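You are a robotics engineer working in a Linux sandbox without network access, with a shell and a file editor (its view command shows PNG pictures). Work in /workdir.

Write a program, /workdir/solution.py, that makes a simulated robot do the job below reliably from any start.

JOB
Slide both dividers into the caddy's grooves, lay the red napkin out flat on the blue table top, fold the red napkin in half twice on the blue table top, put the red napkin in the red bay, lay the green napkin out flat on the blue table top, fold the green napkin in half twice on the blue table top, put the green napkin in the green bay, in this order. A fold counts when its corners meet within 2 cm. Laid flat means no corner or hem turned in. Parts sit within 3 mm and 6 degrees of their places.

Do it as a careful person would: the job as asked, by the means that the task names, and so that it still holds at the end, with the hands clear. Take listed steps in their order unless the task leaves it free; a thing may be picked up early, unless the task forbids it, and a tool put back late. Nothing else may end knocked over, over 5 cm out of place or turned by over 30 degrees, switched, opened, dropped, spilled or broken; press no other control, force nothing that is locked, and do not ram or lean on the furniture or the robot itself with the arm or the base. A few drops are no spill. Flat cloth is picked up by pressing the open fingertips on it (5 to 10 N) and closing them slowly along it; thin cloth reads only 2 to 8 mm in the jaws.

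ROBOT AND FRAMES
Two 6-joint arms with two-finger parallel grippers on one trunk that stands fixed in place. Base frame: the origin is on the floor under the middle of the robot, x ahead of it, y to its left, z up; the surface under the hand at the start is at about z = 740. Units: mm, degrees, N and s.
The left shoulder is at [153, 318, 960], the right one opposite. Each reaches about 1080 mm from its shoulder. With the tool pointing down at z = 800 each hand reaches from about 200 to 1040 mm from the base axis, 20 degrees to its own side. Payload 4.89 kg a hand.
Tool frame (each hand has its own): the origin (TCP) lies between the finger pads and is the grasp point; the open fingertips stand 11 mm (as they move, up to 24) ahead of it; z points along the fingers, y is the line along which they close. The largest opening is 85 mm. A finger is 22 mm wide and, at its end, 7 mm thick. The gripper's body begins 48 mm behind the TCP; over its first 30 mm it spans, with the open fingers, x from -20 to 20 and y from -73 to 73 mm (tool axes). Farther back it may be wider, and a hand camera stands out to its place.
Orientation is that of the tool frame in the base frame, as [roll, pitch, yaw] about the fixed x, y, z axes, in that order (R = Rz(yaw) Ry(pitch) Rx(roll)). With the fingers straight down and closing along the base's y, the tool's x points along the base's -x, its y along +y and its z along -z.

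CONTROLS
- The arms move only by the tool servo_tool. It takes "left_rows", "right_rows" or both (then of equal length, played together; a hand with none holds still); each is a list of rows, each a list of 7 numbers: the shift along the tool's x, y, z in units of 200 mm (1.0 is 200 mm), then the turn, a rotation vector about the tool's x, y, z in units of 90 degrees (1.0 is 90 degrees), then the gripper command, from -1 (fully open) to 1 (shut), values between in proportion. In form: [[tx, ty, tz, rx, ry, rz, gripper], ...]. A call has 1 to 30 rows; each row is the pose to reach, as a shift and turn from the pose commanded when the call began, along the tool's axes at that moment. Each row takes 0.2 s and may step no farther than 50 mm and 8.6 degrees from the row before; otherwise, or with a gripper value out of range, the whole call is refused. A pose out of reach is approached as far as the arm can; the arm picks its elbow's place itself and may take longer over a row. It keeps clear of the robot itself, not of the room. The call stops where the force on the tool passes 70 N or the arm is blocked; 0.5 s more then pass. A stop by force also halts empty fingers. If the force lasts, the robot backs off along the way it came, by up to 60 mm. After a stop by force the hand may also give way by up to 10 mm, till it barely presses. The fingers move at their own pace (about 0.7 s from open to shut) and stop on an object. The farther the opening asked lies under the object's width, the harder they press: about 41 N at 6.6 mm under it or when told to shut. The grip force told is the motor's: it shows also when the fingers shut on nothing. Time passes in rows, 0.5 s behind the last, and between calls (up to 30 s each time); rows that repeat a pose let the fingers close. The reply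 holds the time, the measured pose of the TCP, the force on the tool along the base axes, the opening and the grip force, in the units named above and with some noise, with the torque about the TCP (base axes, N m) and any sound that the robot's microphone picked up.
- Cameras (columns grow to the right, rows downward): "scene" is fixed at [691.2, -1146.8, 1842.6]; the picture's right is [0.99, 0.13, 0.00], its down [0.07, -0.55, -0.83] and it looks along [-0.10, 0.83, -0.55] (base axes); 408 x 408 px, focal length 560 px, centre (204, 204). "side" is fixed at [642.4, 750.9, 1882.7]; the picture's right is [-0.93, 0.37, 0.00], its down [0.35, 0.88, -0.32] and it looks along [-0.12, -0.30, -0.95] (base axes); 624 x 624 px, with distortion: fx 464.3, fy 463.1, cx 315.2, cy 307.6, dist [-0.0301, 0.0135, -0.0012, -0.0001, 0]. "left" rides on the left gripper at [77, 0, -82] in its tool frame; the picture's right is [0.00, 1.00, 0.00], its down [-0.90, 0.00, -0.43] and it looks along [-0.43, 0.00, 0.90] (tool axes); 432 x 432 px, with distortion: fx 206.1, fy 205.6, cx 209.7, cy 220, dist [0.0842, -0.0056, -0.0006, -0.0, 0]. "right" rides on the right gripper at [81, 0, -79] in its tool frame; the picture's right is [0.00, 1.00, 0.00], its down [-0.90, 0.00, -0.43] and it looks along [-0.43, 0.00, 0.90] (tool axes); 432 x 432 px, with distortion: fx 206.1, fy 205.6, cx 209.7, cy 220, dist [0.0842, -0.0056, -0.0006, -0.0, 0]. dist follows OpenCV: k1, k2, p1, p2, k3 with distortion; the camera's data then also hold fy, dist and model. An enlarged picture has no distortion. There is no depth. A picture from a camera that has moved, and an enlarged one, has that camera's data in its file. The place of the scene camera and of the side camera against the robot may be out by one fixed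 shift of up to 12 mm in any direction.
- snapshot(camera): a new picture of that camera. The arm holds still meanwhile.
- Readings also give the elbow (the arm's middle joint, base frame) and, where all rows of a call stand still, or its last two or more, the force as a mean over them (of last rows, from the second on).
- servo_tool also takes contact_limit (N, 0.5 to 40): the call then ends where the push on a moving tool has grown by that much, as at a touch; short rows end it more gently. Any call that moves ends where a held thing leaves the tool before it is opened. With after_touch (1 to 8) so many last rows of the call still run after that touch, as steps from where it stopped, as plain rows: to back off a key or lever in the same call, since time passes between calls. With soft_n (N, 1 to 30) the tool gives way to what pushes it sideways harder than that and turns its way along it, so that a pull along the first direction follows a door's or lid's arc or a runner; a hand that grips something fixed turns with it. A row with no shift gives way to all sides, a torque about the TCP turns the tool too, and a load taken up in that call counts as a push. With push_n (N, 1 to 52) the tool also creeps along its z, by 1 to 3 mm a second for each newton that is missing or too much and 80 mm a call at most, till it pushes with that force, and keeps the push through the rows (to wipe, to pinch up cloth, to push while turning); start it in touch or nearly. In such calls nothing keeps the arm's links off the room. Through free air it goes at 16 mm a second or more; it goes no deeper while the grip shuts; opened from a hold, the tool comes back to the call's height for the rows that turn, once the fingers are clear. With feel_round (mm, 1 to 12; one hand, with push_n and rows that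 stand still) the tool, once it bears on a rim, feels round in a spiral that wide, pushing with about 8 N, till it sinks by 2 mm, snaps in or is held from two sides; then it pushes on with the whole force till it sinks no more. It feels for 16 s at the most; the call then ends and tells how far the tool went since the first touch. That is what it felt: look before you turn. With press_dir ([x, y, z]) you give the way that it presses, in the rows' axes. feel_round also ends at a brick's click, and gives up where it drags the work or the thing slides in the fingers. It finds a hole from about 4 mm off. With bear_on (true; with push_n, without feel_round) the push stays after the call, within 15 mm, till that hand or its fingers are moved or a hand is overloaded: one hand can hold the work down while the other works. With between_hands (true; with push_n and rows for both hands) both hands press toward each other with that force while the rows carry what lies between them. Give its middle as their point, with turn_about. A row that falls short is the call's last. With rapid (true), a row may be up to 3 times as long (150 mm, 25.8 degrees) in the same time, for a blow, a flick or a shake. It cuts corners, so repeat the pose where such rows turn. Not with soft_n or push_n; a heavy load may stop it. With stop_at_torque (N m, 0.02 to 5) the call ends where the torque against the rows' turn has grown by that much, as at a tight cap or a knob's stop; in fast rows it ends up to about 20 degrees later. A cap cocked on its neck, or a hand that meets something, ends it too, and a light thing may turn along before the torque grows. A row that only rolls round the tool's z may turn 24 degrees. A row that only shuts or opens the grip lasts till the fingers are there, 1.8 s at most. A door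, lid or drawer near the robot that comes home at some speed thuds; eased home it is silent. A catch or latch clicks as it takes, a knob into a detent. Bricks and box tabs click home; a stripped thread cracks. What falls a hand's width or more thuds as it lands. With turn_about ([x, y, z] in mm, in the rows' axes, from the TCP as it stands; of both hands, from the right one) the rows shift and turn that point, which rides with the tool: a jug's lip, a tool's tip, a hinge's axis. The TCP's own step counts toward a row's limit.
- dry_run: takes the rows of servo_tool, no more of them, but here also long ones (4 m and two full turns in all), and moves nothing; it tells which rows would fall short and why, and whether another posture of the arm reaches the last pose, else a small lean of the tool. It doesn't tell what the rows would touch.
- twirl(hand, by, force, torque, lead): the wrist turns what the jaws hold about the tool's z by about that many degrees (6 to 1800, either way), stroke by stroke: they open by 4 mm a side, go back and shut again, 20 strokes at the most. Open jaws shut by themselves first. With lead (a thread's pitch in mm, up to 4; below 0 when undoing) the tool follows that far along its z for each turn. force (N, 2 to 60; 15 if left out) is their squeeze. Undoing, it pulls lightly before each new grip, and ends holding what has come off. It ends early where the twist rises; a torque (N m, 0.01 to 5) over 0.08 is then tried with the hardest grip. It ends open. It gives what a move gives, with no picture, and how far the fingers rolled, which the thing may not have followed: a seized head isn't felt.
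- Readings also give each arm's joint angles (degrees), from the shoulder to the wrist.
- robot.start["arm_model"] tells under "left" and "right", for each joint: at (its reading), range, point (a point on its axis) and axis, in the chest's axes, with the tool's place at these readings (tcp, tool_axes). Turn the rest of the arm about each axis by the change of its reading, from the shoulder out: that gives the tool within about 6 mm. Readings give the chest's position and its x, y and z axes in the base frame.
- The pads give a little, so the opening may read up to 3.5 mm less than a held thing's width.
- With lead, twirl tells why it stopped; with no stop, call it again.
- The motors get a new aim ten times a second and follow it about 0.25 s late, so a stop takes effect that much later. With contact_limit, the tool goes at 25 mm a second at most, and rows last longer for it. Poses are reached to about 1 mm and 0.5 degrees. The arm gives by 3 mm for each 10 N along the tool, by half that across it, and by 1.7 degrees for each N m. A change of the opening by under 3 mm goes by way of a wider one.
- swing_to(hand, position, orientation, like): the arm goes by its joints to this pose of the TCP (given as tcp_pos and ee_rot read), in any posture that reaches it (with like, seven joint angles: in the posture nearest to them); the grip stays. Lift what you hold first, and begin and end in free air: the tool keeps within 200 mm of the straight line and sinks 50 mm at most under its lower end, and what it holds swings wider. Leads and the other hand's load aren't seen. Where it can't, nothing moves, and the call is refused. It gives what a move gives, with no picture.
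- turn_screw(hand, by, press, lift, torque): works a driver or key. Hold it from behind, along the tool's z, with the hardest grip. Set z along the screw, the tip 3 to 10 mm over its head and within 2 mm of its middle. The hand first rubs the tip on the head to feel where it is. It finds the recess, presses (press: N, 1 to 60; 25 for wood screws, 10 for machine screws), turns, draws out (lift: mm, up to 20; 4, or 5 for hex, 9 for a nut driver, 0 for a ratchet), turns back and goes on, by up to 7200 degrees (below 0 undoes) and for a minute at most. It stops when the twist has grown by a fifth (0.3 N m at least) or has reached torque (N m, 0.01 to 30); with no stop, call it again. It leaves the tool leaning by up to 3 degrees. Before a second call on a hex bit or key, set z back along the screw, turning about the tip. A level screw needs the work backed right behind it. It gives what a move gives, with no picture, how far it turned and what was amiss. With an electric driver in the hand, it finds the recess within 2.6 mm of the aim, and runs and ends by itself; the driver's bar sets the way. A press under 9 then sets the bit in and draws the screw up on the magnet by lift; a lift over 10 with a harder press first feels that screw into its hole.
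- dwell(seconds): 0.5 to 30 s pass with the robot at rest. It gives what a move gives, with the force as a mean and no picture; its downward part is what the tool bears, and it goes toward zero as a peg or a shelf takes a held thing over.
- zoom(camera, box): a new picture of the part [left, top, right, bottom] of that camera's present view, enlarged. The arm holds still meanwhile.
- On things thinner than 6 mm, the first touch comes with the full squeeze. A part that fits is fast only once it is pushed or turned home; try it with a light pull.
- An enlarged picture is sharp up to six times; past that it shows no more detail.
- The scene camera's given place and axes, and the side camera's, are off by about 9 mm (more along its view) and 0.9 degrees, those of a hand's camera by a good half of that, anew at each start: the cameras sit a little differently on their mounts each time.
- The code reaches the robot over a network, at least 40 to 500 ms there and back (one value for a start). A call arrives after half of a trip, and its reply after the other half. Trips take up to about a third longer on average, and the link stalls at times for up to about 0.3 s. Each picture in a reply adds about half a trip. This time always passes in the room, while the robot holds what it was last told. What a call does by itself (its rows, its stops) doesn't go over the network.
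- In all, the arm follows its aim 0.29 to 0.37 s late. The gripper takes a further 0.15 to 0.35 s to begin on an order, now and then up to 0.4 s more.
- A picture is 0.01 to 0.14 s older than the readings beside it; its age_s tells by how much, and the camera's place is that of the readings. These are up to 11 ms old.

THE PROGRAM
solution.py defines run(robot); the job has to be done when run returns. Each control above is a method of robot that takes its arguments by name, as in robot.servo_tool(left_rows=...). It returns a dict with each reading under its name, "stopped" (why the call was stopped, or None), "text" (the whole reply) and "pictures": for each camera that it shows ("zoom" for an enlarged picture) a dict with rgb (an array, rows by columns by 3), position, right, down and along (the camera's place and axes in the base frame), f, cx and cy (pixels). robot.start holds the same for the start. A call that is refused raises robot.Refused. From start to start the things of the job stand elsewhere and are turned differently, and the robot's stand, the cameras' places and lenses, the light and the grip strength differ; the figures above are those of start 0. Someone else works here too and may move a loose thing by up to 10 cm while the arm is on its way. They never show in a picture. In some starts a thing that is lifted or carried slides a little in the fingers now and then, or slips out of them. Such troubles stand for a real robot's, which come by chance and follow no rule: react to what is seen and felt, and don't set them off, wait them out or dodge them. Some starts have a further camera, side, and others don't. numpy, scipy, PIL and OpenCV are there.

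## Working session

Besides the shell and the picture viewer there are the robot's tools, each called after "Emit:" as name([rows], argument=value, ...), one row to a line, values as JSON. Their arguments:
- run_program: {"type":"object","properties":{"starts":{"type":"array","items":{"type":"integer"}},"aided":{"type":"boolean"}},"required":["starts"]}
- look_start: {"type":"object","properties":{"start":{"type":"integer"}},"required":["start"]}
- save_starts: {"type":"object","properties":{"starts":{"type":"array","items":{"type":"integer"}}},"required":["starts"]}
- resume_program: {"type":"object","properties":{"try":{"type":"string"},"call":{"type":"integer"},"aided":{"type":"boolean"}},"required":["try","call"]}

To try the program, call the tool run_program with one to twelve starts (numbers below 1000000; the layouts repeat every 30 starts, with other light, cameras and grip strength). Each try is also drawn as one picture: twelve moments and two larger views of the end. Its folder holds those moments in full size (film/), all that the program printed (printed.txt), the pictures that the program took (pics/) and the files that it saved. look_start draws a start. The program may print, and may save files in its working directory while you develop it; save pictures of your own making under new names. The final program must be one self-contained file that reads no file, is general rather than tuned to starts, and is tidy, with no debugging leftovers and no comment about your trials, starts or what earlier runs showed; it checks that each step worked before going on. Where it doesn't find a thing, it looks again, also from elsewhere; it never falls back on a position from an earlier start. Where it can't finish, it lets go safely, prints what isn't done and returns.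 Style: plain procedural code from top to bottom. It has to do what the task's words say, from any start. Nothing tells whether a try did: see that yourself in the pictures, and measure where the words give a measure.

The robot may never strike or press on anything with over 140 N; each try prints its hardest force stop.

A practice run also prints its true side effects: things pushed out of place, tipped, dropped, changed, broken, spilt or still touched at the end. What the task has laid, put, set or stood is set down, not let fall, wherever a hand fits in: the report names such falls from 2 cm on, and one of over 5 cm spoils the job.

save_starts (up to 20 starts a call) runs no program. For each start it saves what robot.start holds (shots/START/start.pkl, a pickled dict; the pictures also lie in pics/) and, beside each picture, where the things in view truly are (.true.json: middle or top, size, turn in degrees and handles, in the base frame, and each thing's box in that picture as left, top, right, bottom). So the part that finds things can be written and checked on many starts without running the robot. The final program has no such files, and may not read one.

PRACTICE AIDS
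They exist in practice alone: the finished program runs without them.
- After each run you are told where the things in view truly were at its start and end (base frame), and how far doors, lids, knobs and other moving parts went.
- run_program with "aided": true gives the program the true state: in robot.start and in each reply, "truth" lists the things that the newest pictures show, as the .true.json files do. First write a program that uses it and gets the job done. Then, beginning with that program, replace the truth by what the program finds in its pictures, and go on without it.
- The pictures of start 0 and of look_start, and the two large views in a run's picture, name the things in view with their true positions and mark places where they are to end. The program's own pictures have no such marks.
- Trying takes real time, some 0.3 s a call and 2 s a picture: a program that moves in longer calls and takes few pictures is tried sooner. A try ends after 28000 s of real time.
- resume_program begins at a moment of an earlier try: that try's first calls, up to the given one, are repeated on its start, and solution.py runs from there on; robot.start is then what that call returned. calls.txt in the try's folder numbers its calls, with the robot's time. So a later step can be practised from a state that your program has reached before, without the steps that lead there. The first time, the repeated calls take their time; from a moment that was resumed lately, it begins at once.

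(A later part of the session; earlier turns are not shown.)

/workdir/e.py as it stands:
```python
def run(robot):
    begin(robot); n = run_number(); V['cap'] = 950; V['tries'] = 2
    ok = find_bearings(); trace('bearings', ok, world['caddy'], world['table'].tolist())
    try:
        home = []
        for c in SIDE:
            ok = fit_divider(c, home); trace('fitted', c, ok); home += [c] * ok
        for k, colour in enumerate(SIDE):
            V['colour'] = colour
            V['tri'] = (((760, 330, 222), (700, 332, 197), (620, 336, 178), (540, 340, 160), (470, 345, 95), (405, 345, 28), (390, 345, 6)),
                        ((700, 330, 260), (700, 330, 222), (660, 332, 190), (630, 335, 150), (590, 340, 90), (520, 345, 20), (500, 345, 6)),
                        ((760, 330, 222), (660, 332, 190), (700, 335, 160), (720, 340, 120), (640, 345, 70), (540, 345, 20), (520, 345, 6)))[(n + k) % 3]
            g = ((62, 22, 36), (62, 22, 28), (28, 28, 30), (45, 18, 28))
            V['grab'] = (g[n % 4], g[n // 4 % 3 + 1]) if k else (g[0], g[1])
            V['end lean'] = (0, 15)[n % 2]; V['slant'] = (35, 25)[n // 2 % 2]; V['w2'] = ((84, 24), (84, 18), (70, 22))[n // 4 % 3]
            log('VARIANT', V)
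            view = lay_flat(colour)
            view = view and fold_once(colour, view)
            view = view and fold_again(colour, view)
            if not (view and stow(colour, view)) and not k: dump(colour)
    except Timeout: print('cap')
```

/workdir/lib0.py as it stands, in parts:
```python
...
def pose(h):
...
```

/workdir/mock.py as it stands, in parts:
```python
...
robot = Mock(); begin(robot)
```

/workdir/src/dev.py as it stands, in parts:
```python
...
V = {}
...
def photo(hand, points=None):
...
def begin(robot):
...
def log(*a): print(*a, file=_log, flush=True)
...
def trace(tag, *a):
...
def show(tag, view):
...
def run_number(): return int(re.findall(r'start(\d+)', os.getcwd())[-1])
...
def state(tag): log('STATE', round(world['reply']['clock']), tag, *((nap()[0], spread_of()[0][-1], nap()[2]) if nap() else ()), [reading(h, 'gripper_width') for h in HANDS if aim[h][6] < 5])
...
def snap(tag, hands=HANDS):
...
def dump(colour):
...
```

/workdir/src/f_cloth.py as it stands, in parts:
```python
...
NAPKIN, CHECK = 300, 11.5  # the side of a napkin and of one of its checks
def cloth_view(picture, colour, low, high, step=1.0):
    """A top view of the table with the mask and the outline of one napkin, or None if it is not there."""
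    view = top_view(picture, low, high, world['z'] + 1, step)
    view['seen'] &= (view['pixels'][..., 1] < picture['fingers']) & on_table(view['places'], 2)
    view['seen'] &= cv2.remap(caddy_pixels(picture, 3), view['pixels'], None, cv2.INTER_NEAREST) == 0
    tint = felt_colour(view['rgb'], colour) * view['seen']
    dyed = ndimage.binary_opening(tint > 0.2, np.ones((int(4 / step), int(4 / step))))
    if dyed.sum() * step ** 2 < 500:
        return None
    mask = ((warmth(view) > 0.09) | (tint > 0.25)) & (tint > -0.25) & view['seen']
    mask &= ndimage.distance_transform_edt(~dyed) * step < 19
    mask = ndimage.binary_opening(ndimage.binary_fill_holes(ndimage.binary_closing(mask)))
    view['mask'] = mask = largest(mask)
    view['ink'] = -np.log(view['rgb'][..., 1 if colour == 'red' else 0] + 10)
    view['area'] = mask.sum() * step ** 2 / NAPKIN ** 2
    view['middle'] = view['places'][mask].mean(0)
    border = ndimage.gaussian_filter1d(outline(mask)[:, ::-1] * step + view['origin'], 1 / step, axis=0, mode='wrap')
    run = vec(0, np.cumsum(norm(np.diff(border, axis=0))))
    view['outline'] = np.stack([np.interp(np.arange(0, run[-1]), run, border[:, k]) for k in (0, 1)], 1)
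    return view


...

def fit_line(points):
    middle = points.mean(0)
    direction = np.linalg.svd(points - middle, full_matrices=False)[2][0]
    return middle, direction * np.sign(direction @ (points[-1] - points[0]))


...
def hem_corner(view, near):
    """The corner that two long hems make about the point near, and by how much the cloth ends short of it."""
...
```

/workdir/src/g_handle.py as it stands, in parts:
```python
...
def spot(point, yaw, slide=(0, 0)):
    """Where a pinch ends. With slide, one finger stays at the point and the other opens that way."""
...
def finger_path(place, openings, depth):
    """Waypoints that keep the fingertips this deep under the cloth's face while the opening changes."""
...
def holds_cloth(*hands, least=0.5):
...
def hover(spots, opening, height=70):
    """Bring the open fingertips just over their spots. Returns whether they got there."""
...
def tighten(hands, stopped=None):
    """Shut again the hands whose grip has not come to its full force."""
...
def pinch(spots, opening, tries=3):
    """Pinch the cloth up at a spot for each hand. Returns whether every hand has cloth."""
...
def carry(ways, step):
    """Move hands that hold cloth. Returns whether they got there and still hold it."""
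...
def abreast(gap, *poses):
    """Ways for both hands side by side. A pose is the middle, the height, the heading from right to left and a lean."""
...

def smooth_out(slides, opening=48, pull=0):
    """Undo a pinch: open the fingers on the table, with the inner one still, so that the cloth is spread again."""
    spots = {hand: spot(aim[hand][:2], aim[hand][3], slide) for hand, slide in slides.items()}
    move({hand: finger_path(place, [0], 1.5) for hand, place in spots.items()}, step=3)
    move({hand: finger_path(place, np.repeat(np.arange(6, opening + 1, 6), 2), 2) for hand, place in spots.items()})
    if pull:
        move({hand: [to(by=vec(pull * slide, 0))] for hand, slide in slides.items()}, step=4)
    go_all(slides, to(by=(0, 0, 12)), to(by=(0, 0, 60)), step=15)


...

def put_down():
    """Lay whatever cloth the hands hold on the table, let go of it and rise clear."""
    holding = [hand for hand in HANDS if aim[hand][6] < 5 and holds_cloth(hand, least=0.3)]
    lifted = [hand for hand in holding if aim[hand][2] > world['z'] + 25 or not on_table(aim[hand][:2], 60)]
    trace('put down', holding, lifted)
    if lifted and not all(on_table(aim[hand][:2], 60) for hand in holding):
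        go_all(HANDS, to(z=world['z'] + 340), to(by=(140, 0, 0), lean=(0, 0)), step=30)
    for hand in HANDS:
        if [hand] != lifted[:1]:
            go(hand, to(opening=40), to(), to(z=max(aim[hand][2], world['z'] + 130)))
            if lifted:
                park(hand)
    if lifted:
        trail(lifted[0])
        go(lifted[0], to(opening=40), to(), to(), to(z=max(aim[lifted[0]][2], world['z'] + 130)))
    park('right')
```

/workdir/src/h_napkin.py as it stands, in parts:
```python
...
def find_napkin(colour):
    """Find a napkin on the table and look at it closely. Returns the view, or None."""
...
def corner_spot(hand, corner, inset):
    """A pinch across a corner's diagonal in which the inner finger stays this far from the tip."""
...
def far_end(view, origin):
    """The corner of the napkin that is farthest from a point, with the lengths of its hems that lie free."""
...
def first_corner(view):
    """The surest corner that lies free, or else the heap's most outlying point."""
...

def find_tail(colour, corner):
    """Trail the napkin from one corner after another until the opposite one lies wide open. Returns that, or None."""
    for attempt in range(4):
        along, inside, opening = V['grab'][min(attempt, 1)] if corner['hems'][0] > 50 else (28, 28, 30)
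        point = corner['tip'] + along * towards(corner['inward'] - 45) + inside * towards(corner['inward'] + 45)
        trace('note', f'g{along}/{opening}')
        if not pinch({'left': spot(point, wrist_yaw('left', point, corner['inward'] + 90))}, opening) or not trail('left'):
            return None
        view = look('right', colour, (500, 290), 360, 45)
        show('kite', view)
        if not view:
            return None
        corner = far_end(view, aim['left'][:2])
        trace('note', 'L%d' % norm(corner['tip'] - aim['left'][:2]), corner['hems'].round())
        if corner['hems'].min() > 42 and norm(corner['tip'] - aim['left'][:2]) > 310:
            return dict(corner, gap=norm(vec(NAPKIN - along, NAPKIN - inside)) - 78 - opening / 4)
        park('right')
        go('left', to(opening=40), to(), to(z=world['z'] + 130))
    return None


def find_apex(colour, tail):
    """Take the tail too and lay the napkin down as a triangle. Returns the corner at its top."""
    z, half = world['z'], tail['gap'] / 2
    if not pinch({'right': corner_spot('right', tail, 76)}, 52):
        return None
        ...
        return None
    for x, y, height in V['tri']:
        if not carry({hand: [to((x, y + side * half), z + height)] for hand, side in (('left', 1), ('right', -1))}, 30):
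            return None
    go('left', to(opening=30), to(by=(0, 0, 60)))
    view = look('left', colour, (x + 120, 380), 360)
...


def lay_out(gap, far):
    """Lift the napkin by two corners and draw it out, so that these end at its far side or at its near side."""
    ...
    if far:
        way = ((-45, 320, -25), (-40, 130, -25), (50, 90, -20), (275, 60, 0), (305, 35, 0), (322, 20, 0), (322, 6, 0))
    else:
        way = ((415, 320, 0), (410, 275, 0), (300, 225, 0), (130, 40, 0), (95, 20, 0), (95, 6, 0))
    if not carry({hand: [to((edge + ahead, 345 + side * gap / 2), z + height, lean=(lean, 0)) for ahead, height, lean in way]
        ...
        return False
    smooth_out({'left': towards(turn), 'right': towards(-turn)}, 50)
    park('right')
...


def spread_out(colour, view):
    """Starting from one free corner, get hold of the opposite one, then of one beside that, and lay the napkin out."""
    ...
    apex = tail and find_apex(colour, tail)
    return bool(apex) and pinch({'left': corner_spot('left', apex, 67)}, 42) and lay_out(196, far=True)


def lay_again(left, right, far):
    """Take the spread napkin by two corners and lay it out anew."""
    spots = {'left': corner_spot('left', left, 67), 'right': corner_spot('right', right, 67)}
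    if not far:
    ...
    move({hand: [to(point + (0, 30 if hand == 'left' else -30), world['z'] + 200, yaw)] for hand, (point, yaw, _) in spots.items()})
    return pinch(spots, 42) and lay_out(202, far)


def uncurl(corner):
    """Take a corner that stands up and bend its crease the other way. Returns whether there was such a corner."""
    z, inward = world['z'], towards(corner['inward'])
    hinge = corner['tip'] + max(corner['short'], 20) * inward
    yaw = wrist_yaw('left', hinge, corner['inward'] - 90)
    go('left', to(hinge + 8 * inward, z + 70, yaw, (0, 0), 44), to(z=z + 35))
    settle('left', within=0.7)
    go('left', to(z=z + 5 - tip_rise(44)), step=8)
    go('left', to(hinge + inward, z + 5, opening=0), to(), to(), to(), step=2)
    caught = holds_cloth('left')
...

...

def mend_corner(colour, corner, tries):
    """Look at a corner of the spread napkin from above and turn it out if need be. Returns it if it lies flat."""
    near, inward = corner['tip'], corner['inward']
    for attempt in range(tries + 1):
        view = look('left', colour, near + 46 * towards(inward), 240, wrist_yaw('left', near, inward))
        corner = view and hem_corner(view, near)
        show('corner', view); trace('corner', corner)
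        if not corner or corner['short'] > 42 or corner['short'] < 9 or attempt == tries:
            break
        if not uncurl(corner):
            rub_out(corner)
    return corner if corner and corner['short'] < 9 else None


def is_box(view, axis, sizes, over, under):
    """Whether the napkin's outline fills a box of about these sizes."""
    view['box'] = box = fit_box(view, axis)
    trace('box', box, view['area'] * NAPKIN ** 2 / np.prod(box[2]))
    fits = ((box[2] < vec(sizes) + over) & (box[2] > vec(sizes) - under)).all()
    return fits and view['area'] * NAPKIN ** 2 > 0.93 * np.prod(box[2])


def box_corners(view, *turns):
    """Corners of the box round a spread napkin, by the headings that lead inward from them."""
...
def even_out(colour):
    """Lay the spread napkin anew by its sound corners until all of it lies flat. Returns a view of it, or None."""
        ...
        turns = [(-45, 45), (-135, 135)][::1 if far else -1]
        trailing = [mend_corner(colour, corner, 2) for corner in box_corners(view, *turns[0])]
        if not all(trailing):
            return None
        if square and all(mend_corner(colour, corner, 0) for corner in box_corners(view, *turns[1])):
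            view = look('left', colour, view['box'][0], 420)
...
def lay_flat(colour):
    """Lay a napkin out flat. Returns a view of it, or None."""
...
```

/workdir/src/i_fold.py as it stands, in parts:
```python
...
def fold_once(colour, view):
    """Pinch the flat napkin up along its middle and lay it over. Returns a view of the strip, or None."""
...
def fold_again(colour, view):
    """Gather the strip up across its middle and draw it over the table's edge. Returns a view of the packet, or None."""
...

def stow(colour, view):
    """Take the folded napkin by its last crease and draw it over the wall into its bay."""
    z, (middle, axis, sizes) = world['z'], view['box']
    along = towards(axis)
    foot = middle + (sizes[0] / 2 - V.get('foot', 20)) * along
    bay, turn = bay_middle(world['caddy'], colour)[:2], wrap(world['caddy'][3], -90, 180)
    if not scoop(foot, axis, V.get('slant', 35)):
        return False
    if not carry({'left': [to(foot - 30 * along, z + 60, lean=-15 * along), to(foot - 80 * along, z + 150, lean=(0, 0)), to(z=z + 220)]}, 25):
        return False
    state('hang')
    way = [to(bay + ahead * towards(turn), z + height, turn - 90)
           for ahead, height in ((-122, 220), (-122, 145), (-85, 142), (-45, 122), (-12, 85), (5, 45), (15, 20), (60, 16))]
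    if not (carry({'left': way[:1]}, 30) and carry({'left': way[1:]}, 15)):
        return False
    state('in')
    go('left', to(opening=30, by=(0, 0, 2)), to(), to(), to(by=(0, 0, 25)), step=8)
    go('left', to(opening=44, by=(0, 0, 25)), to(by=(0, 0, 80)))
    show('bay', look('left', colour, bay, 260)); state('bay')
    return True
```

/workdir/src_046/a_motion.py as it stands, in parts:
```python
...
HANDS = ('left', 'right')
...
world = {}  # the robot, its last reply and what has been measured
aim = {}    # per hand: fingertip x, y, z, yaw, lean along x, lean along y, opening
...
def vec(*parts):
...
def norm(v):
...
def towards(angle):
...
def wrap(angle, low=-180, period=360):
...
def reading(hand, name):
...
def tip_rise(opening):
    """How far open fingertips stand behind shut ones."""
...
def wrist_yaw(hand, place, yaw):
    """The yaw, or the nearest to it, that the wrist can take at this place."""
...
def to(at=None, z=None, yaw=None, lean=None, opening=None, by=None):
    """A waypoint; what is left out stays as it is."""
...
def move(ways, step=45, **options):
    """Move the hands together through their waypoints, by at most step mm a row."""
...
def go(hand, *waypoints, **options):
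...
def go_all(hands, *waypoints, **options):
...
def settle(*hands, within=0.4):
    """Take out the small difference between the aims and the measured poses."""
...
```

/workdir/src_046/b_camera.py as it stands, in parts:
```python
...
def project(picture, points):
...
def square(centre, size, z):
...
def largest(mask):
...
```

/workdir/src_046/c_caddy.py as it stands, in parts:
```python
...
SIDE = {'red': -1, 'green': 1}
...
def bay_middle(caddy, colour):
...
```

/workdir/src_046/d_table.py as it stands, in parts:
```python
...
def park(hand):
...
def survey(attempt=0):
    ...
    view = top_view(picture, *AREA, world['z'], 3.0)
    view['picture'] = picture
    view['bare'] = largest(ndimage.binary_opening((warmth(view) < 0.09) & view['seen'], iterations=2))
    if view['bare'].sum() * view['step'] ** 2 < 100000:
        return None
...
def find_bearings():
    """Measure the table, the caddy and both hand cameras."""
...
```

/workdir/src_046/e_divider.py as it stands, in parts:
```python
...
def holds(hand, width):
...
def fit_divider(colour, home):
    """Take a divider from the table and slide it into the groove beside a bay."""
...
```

```bash
cd /workdir && cp -r src src_048 && cp e.py src_048/e_048.txt && python3 - <<'E'
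import re
def sub(f, old, new):
    s=open(f).read(); assert old in s, (f, old); open(f,'w').write(s.replace(old,new,1))
def cut(f, name, new):
    s=open(f).read(); m=re.search(r'^def %s\(.*?(?=^def |\Z)'%name, s, re.S|re.M); assert m, name
    open(f,'w').write(s[:m.start()]+(new.strip('\n')+'\n\n\n' if new else '')+s[m.end():])
G='src/g_handle.py'; H='src/h_napkin.py'; I='src/i_fold.py'; F='src/f_cloth.py'
cut(G,'sweep','''
def press(spots, opening):
    """Press the fingertips on the cloth. Returns the depth at which each hand presses with about 7 N."""
    move({hand: finger_path(place, [opening], 2.5) for hand, place in spots.items()}, step=4.5)
    return {hand: 2.5 + np.clip((7 - reading(hand, 'force')[2]) / 2.5, -4, 2) for hand in spots}


def sweep(spots, opening, end):
    """Press the open fingertips on the cloth and close them along it. Returns why they stopped."""
    depth = press(spots, opening)
    openings = np.linspace(opening, end, int((opening - end) / 5) + 1)
    stopped = move({hand: finger_path(place, openings, depth[hand]) for hand, place in spots.items()})
    trace('shut', {hand: (round(depth[hand], 1), reading(hand, 'force')[2], reading(hand, 'gripper_width'), reading(hand, 'grip_force')) for hand in spots})
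    return stopped
''')
cut(G,'smooth_out','''
def smooth_out(slides, opening, pull=0):
    """Undo a pinch: open the fingers on the table, with the inner one still, so that the cloth is spread again."""
    spots = {hand: spot(aim[hand][:2], aim[hand][3], slide) for hand, slide in slides.items()}
    move({hand: finger_path(place, [0], 1.5) for hand, place in spots.items()}, step=3)
    move({hand: finger_path(place, np.repeat(np.arange(6, opening + 1, 6), 2), 2) for hand, place in spots.items()})
    if pull:
        go_all(slides, to(by=(pull, 0, 0)), step=6)
    go_all(slides, to(by=(0, 0, 12)), to(by=(0, 0, 60)), step=15)
''')
cut(G,'trail','''
def trail(hand, length=390):
    """Lift the cloth that one hand holds clear of the table and draw it out along it. Returns whether it still holds."""
    z = world['z']
    start, bearing, yaw = (vec(410, 240), 44, -45) if hand == 'left' else (vec(760, 240), 152, 62)
    clear = vec(max(aim[hand][0], 430), np.clip(aim[hand][1], 260, 520))
    lift = [to(z=max(aim[hand][2], z + 160)), to(clear, z + length + 55, lean=(0, 0)), to(start, z + length + 45, yaw), *[to()] * 4]
    lay = [to(start + ahead * towards(bearing), z + height)
           for ahead, height in ((8, length), (length - 10, 40), (length + (44 if hand == 'left' else 0), 6))]
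    return carry({hand: lift}, 40) and carry({hand: lay}, 35)


def let_go(hand):
    """Set a trailed corner down so that its tip falls ahead of the hand, and undo the pinch."""
    ahead = towards(aim[hand][3] + 90)
    go(hand, to(z=world['z'] + 80), to(aim[hand][:2] - 60 * ahead, world['z'] + 6), step=15)
    smooth_out({hand: ahead}, 42)
''')
sub(G,"""        trail(lifted[0])
        go(lifted[0], to(opening=40), to(), to(), to(z=max(aim[lifted[0]][2], world['z'] + 130)))
""","""        if trail(lifted[0]):
            let_go(lifted[0])
        go(lifted[0], to(opening=40), to(), to(z=max(aim[lifted[0]][2], world['z'] + 130)))
""")
cut(H,'find_tail','''
def find_tail(colour, corner):
    """Trail the napkin from one corner after another until the opposite one lies wide open. Returns that, or None."""
    for attempt in range(4):
        along, inside = ((V['grab'] if not attempt else (62, 22)) if corner['hems'][0] > 50 else
                         (22, 62) if corner['hems'][1] > 75 else (32, 32))
        length = norm(vec(NAPKIN - along, NAPKIN - inside)) - 21
        point = corner['tip'] + along * towards(corner['inward'] - 45) + inside * towards(corner['inward'] + 45)
        trace('note', f'g{along}/{inside}')
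        if not pinch({'left': spot(point, wrist_yaw('left', point, corner['inward'] + 90))}, 36, 2) or not trail('left', length):
            return None
        view = look('right', colour, (500, 290), 360, 45)
        show('kite', view)
        if not view:
            return None
        corner = far_end(view, aim['left'][:2])
        trace('note', 'L%d' % norm(corner['tip'] - aim['left'][:2]), corner['hems'].round())
        if along > inside and corner['hems'].min() > 50 and norm(corner['tip'] - aim['left'][:2]) > length - 25 and not (V.get('twice') and not attempt):
            return dict(corner, gap=length - 66)
        park('right')
        let_go('left')
    return None
''')
sub(H,"""    for x, y, height in V['tri']:
        if not carry({hand: [to((x, y + side * half), z + height)] for hand, side in (('left', 1), ('right', -1))}, 30):
            return None
""","""    for x, y, height in ((700, 330, 260), (700, 330, 222), (660, 332, 190), (630, 335, 150), (590, 340, 90), (520, 345, 20), (500, 345, 6)):
        if not carry({'left': [to((x, y + half), z + height)], 'right': [to((x, y - half), z + max(height, 32))]}, 30):
            return None
""")
sub(H,"(275, 60, 0), (305, 35, 0), (322, 20, 0), (322, 6, 0))","(265, 60, 0), (315, 36, 0), (292, 6, 0))")
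sub(H,"(130, 40, 0), (95, 20, 0), (95, 6, 0))","(150, 60, 0), (100, 36, 0), (123, 6, 0))")
sub(H,"towards(-turn)}, 50)","towards(-turn)}, 48, 30 if far else -30)")
sub(H,"corner_spot('left', apex, 67)}, 42) and lay_out(196, far=True)","corner_spot('left', apex, 60)}, 40) and lay_out(200, far=True)")
sub(H,"corner_spot('left', left, 67), 'right': corner_spot('right', right, 67)}","corner_spot('left', left, 64), 'right': corner_spot('right', right, 64)}")
sub(H,"lay_out(202, far)","lay_out(205, far)")
sub(H,"max(corner['short'], 20) * inward\n","max(corner['short'], 12) * inward\n")
sub(H,"z + 5 - tip_rise(44)","z + 3 - tip_rise(44)")
sub(H,"to(hinge + inward, z + 5, opening=0)","to(hinge + inward, z + 3, opening=0)")
cut(H,'rub_out','''
def iron_out(corner):
    """Hold the cloth with one fingertip and stroke a corner that is turned up outward with the other."""
    inward = towards(corner['inward'])
    point = corner['tip'] + (30 + 2 * corner['short']) * inward
    place = spot(point, wrist_yaw('left', point, corner['inward'] - 90), -inward)
    if hover({'left': place}, 4):
        openings = np.arange(4, min(32 + 2 * corner['short'], 85), 3)
        go('left', *finger_path(place, [4], 1.5), step=4)
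        go('left', *[dict(waypoint, lean=V.get('iron', 2) * -inward) for waypoint in finger_path(place, openings, 1)], to(), to())
        go('left', to(by=(0, 0, 40), lean=(0, 0)), step=15)
    trace('note', 'I')


def stroke_down(corner, height):
    """Come down on a corner that is turned under while moving inward, so that its tip falls outward."""
    z, inward = world['z'], towards(corner['inward'])
    top = corner['tip'] + (corner['short'] + 4) * inward
    go('left', to(top - 12 * inward, z + 70, wrist_yaw('left', top, corner['inward']), (0, 0), 6), to(z=z + height + 8))
    settle('left', within=0.7)
    go('left', to(top, z + height), to(top + 18 * inward, z + 0.75 * height), to(top + 40 * inward, z - 1), step=3)
    go('left', to(top + 5 * inward), to(by=(0, 0, 40)), step=8)
    trace('note', 'S')


def hem_height(view, corner):
    """How high the two hems lie just behind a corner that ends short."""
    go('left', to(by=vec(90 * towards(corner['inward'] + 90), 0)))
    pictures = view['picture'], photo('left', square(corner['tip'] + 30 * towards(corner['inward']), 140, world['z']))
    show('side', view)
    along, inside = np.mgrid[0:24, 3:12].reshape(2, -1, 1)
    return np.mean([height_of(pictures, corner['tip'] + (along + 1.6 * corner['short']) * towards(corner['inward'] + turn)
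                              + inside * towards(corner['inward'] - turn)) for turn in (-45, 45)])
''')
cut(H,'mend_corner','''
def mend_corner(colour, corner, tries):
    """Look at a corner of the spread napkin from above and turn it out if need be. Returns it if it lies flat."""
    near, inward, ironed = corner['tip'], corner['inward'], False
    for attempt in range(tries + 1):
        view = look('left', colour, near + 46 * towards(inward), 240, wrist_yaw('left', near, inward))
        corner = view and hem_corner(view, near)
        show('corner', view); trace('corner', corner)
        if not corner or corner['short'] > 32 or corner['short'] < 7:
            break
        height = hem_height(view, corner)
        trace('note', 'h%.1f' % height)
        if attempt == tries:
            break
        if height > 3.5:
            stroke_down(corner, height + 3)
        elif ironed:
            uncurl(corner)
        else:
            ironed = True
            iron_out(corner)
    return corner if corner and corner['short'] < 9 else None
''')
sub(H,"mend_corner(colour, corner, 2)","mend_corner(colour, corner, 3)")
sub(H,"mend_corner(colour, corner, 0)","mend_corner(colour, corner, 2)")
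sub(F,"    view['mask'] = mask = largest(mask)\n","    view['picture'] = picture\n    view['mask'] = mask = largest(mask)\n")
sub(F,"def fit_line(points):",'''def height_of(pictures, points):
    """How high the cloth lies over these points of the table, by matching its checks in two pictures."""
    heights, matches = np.arange(0, 20, 0.5), []
    greys = [cv2.GaussianBlur(picture['rgb'].astype(np.float32).mean(-1), (0, 0), 1) for picture in pictures]
    for height in heights:
        places = np.column_stack([points, np.full(len(points), world['z'] + height)])
        shades = [ndimage.map_coordinates(grey, project(picture, places).T[::-1], order=1) for grey, picture in zip(greys, pictures)]
        matches.append(np.corrcoef(shades)[0, 1])
    return heights[np.argmax(matches)]


def fit_line(points):''')
cut(I,'scoop','''
def overhang(view, corner):
    """Press on the packet and slide it till its open corner is at this point, beyond the table's edge."""
    middle, axis, sizes = view['box']
    offset = vec(55, -60)
    point = middle + (offset[0] - sizes[0] / 2) * towards(axis) + (offset[1] + sizes[1] / 2) * towards(axis + 90)
    spots = {'left': spot(point, axis)}
    if not hover(spots, 64):
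        return False
    depth = press(spots, 64)['left']
    go('left', *finger_path(spots['left'], [64], depth))
    go('left', *finger_path(spot(corner + offset + (45, -20), 0), [64], depth), *finger_path(spot(corner + offset, 0), [64], depth), step=14)
    return not go('left', to(), to(by=(0, 0, 15)), to(by=(0, 0, 50)), step=15)


def clamp(point):
    """With the hand lying low beside the table, shut the fingers on the packet's corner from above and below."""
    z, inward = world['z'], towards(-45)
    lean = V.get('clamp lean', 65) * inward
    if go('left', to(z=z + 170, opening=80), to(point - 130 * inward, z + 150, 45, (0, 0)), to(z=z + 80, lean=lean),
          to(point - 75 * inward, z - 10)):
        return False
    snap('beside', ['left'])
    go('left', to(point - 15 * inward), step=15)
    settle('left', within=1.0)
    go('left', to(point), step=8, contact_limit=10)
    snap('about', ['left'])
    tighten(['left'], go('left', to(point, z + 2, opening=40), to(opening=20), to(opening=0), to(), to(), to(), step=5))
    state('clamped'); snap('clamped', ['left'])
    trace('note', 's%s' % reading('left', 'gripper_width'))
    return holds_cloth('left', least=1.5)
''')
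cut(I,'stow','''
def stow(colour, view):
    """Take the folded napkin by its four corners and lay it in its bay."""
    z, inward, bite = world['z'], towards(-45), V.get('bite', 32)
    point, length = vec(world['table'][0][0] - 16, 590), NAPKIN / 2 * np.sqrt(2) - bite
    if not overhang(view, point - bite * inward):
        return False
    state('shoved'); show('edge', look('left', colour, point + 60 * inward, 260))
    if not clamp(point):
        return False
    arc = [to(point + length * (1 - np.cos(np.radians(pitch))) * inward, z + length * np.sin(np.radians(pitch)), lean=(90 - pitch) * inward)
           for pitch in (25, 45, 65)]
    if not carry({'left': [*arc, to(point + length * inward, z + length + 70, lean=(0, 0))]}, 25):
        return False
    state('hang')
    turn = wrap(world['caddy'][3], -90, 180)
    far = bay_middle(world['caddy'], colour)[:2] + 103 * towards(turn - 45)
    way = [to(far - back * length * towards(turn - 45), z + 8 + height * length, turn + 45)
           for back, height in ((0, 1.35), (0, 1.35), (0, 1), (0.19, 0.9), (0.43, 0.7), (0.67, 0.45), (0.86, 0.24), (0.97, 0.08), (1, 0.02))]
    if not (carry({'left': [to((far[0], 330)), *way[:2]]}, 30) and carry({'left': way[2:]}, 15)):
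        return False
    state('in')
    go('left', to(opening=22), to(), to(), to(by=(0, 0, 30)), step=8)
    go('left', to(opening=36, by=(0, 0, 20)), to(by=(0, 0, 80)))
    show('bay', look('left', colour, bay_middle(world['caddy'], colour)[:2], 260)); state('bay')
    return True
''')
s=open(I).read().rstrip('\n')+'\n\n\n'; open(I,'w').write(s)
open('e.py','w').write('''def run(robot):
    begin(robot); n = run_number(); V['cap'] = 1000; V['tries'] = 2
    ok = find_bearings(); trace('bearings', ok, world['caddy'], world['table'].tolist())
    try:
        home = []
        for c in SIDE:
            ok = fit_divider(c, home); trace('fitted', c, ok); home += [c] * ok
        for k, colour in enumerate(SIDE):
            V['colour'] = colour
            V['grab'] = ((45, 18), (52, 18), (62, 22))[n % 3] if k else (62, 22); V['twice'] = k and n // 3 % 2
            V['end lean'] = 0; V['w2'] = (84, 24); V['clamp lean'] = (65, 55)[n % 2]; V['bite'] = (32, 40, 26)[n // 2 % 3]; V['iron'] = (2, 0)[n // 6 % 2]
            log('VARIANT', V)
            view = lay_flat(colour)
            view = view and fold_once(colour, view)
            view = view and fold_again(colour, view)
            if not (view and stow(colour, view)) and not k: dump(colour)
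            V['grab'] = (62, 22)
    except Timeout: print('cap')
''')
sub(H,"        put_down()\n    return None","        put_down(); V['grab'] = (62, 22); V['twice'] = 0\n    return None")
E
./mk.sh; cat > /tmp/t.py <<'E'
exec(open('/workdir/mock.py').read())
print(find_bearings(), world['caddy'], world['table'], robot.t)
robot.bars=[]; robot.held=2
for colour,poly in (('red',(490,680,-11,130,170)),('green',(740,660,8,130,170))):
    V['colour']=colour; robot.polys=[poly+(colour,)]; V['grab']=(62,22) if colour=='red' else (45,18); V['clamp lean']=65 if colour=='red' else 55
    view=find_napkin(colour); print(first_corner(view))
    _look=look
    def look(hand,colour,centre,size,yaw=0):
        robot.polys=[(500,330,0,130,130,colour)] if hand=='right' else [(520,345,45,250,250,colour)]
        return _look(hand,colour,centre,size,yaw)
    print(spread_out(colour,view), robot.t); look=_look
    robot.polys=[(552,347,3,300,300,colour)]; view=even_out(colour); print(bool(view))
    for c in box_corners(view,-45,45,135,-135):
        c['short']=12; v=look('left',colour,c['tip']+46*towards(c['inward']),240,wrist_yaw('left',c['tip'],c['inward'])); print('h',hem_height(v,c),end=' '); iron_out(c); stroke_down(c,10); uncurl(c)
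    print(lay_again(*box_corners(view,-45,45),False), lay_again(*box_corners(view,-135,135),True))
    robot.polys=[(478,347,-2,150,300,colour)]; view=fold_once(colour,view); print(bool(view),robot.t)
    robot.held=8; robot.polys=[(476,290,1,150,150,colour)]; view=fold_again(colour,view); print(bool(view),robot.t); robot.held=2
    print(stow(colour,view), robot.t)
    for h in HANDS:
        park('left'); go(h,to((500,300),900,opening=0)); put_down()
    move(abreast(200,((500,345),300,90))); go_all(HANDS,to(opening=0,by=(-200,0,0),lean=(-25,0))); put_down()
E
cd /tmp/m && python3 /tmp/t.py 2>&1 | tail -50; sed -n 30,80p /workdir/mock.py
```

```text
True [589.   45.2 746.    0.1] [[331. -88.]
 [880. 848.]] 55.900000000000006
{'tip': array([409.5, 608.9]), 'inward': 33.962222105596894, 'score': 0.9182304997146288, 'hems': array([130.4, 170.4])}
True 146.10000000000005
True
h 1.75 h 1.5 h 2.0 h 1.75 True True
True 481.70000000000016
True 561.0999999999999
True 606.9999999999999
{'tip': array([687.2, 566.8]), 'inward': 52.790496615194975, 'score': 0.9400358699477736, 'hems': array([130.3, 170.5])}
True 804.4
True
h 1.75 h 1.75 h 1.5 h 1.5 True True
True 1140.1999999999991
True 1219.5999999999997
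True 1266.7
            if bad: print('REACH', *bad)
        if left_rows and right_rows: assert len(left_rows) == len(right_rows)
        s.t += 0.2*len(left_rows or right_rows)+0.8
        return s.reply()
    def zoom(s, camera, box):
        P, A = s.pose[camera]; C, B = P+A@s.cam[camera][0], A@s.cam[camera][1]; k = 432/(box[2]-box[0]); f = 206*k; cx, cy = (210-box[0])*k, (220-box[1])*k
        u, v = np.meshgrid(np.arange(432)+.5, np.arange(432)+.5); d = np.dstack([(u-cx)/f, (v-cy)/f, np.ones_like(u)])@B.T
        def at(z): return C[:2]+d[..., :2]*(z-C[2])/d[..., 2:]
        im = np.full((432, 432, 3), (190, 130, 80), np.uint8); p = at(740)
        im[((p > (329, -92)) & (p < (887, 852))).all(-1)] = (110, 140, 165)
        p = at(746)-(589, 45); im[(abs(p) < (230, 108)).all(-1)] = (170, 120, 70)
        m = (abs(p[..., 0]) > 34.4) & (abs(p) < (217.7, 95.6)).all(-1); im[m & (p[..., 0] < 0)] = (190, 60, 55); im[m & (p[..., 0] > 0)] = (70, 130, 70)
        for x, y, a, lying in s.bars:
            p = (at(750 if lying else 792)-(x, y))@R.from_euler('z', a, degrees=True).as_matrix()[:2, :2]; im[(abs(p) < (99, 26 if lying else 5)).all(-1)] = (215, 170, 115)
        for x, y, a, sx, sy, col in s.polys:
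            p = (at(741)-(x, y))@R.from_euler('z', a, degrees=True).as_matrix()[:2, :2]+(sx/2, sy/2); m = ((p > 0) & (p < (sx, sy))).all(-1); n = ((p//11.54) % 2).sum(-1).astype(int)
            im[m] = np.array({'red': [(235, 220, 205), (220, 175, 160), (190, 80, 70)], 'green': [(235, 225, 205), (180, 195, 165), (85, 135, 80)]}[col])[n[m]]
        s.t += 0.5
        return dict(pictures=dict(zoom=dict(rgb=cv2.GaussianBlur(im, (0, 0), .6), position=C, right=B[:, 0], down=B[:, 1], along=B[:, 2], f=f, cx=cx, cy=cy)))
os.chdir('/tmp'); exec(open('/workdir/solution.py').read())
robot = Mock(); begin(robot)
```

```bash
cd /workdir && cat > /tmp/t2.py <<'E'
exec(open('/workdir/mock.py').read())
world['z']=740.; world['table']=np.array([[331.,-88],[880,848]])
inward=towards(-45); point=vec(315,590); z=740
go('left',to((400,540),z+170,0,(0,0),80))
for L in (65,55):
  for w in [to(point - 130 * inward, z + 150, 45, (0, 0)), to(z=z + 80, lean=L*inward), to(point - 75 * inward, z - 10), to(point)]:
    go('left',w); P,A=robot.pose['left']; q,e,pts=kin.ik('left',P,A,robot.q['left'])
    print(q.round(),round(e,1),pts[3:].round().tolist(),'cam',(P+A@vec(77,0,-82)).round())
E
cd /tmp/m && python3 /tmp/t2.py
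```

```text
[-84. -22.   0. 142. 120.  90. -39.] 0.0 [[50.0, 259.0, 1353.0], [86.0, 596.0, 1156.0], [212.0, 582.0, 1156.0], [223.0, 682.0, 1056.0]] cam [169. 627. 996.]
[-109.   22.    0.  126.   86.   67.  -78.] 0.0 [[15.0, 572.0, 1354.0], [-52.0, 768.0, 1021.0], [68.0, 809.0, 1021.0], [117.0, 788.0, 890.0]] cam [101. 695. 865.]
[-105.   34.    0.  133.  105.   63.  -76.] 0.0 [[4.0, 650.0, 1313.0], [-19.0, 734.0, 931.0], [104.0, 768.0, 931.0], [156.0, 749.0, 800.0]] cam [140. 657. 775.]
[-99.  33.   0. 141. 113.  57. -73.] 0.0 [[33.0, 647.0, 1318.0], [26.0, 692.0, 929.0], [152.0, 711.0, 929.0], [209.0, 696.0, 800.0]] cam [193. 603. 775.]
[-84. -22.   0. 142. 120.  90. -39.] 0.0 [[50.0, 259.0, 1353.0], [86.0, 596.0, 1156.0], [212.0, 582.0, 1156.0], [223.0, 682.0, 1056.0]] cam [169. 627. 996.]
[-108.   14.    0.  130.   93.   68.  -73.] 0.0 [[35.0, 523.0, 1372.0], [-33.0, 739.0, 1051.0], [88.0, 777.0, 1051.0], [127.0, 778.0, 915.0]] cam [107. 689. 881.]
[-103.   27.    0.  138.  115.   65.  -71.] 0.0 [[22.0, 609.0, 1339.0], [-1.0, 706.0, 960.0], [123.0, 735.0, 960.0], [166.0, 739.0, 825.0]] cam [146. 650. 791.]
[-96.  25.   0. 145. 123.  59. -65.] 0.0 [[48.0, 602.0, 1344.0], [42.0, 664.0, 957.0], [168.0, 677.0, 957.0], [219.0, 686.0, 825.0]] cam [199. 597. 791.]
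```

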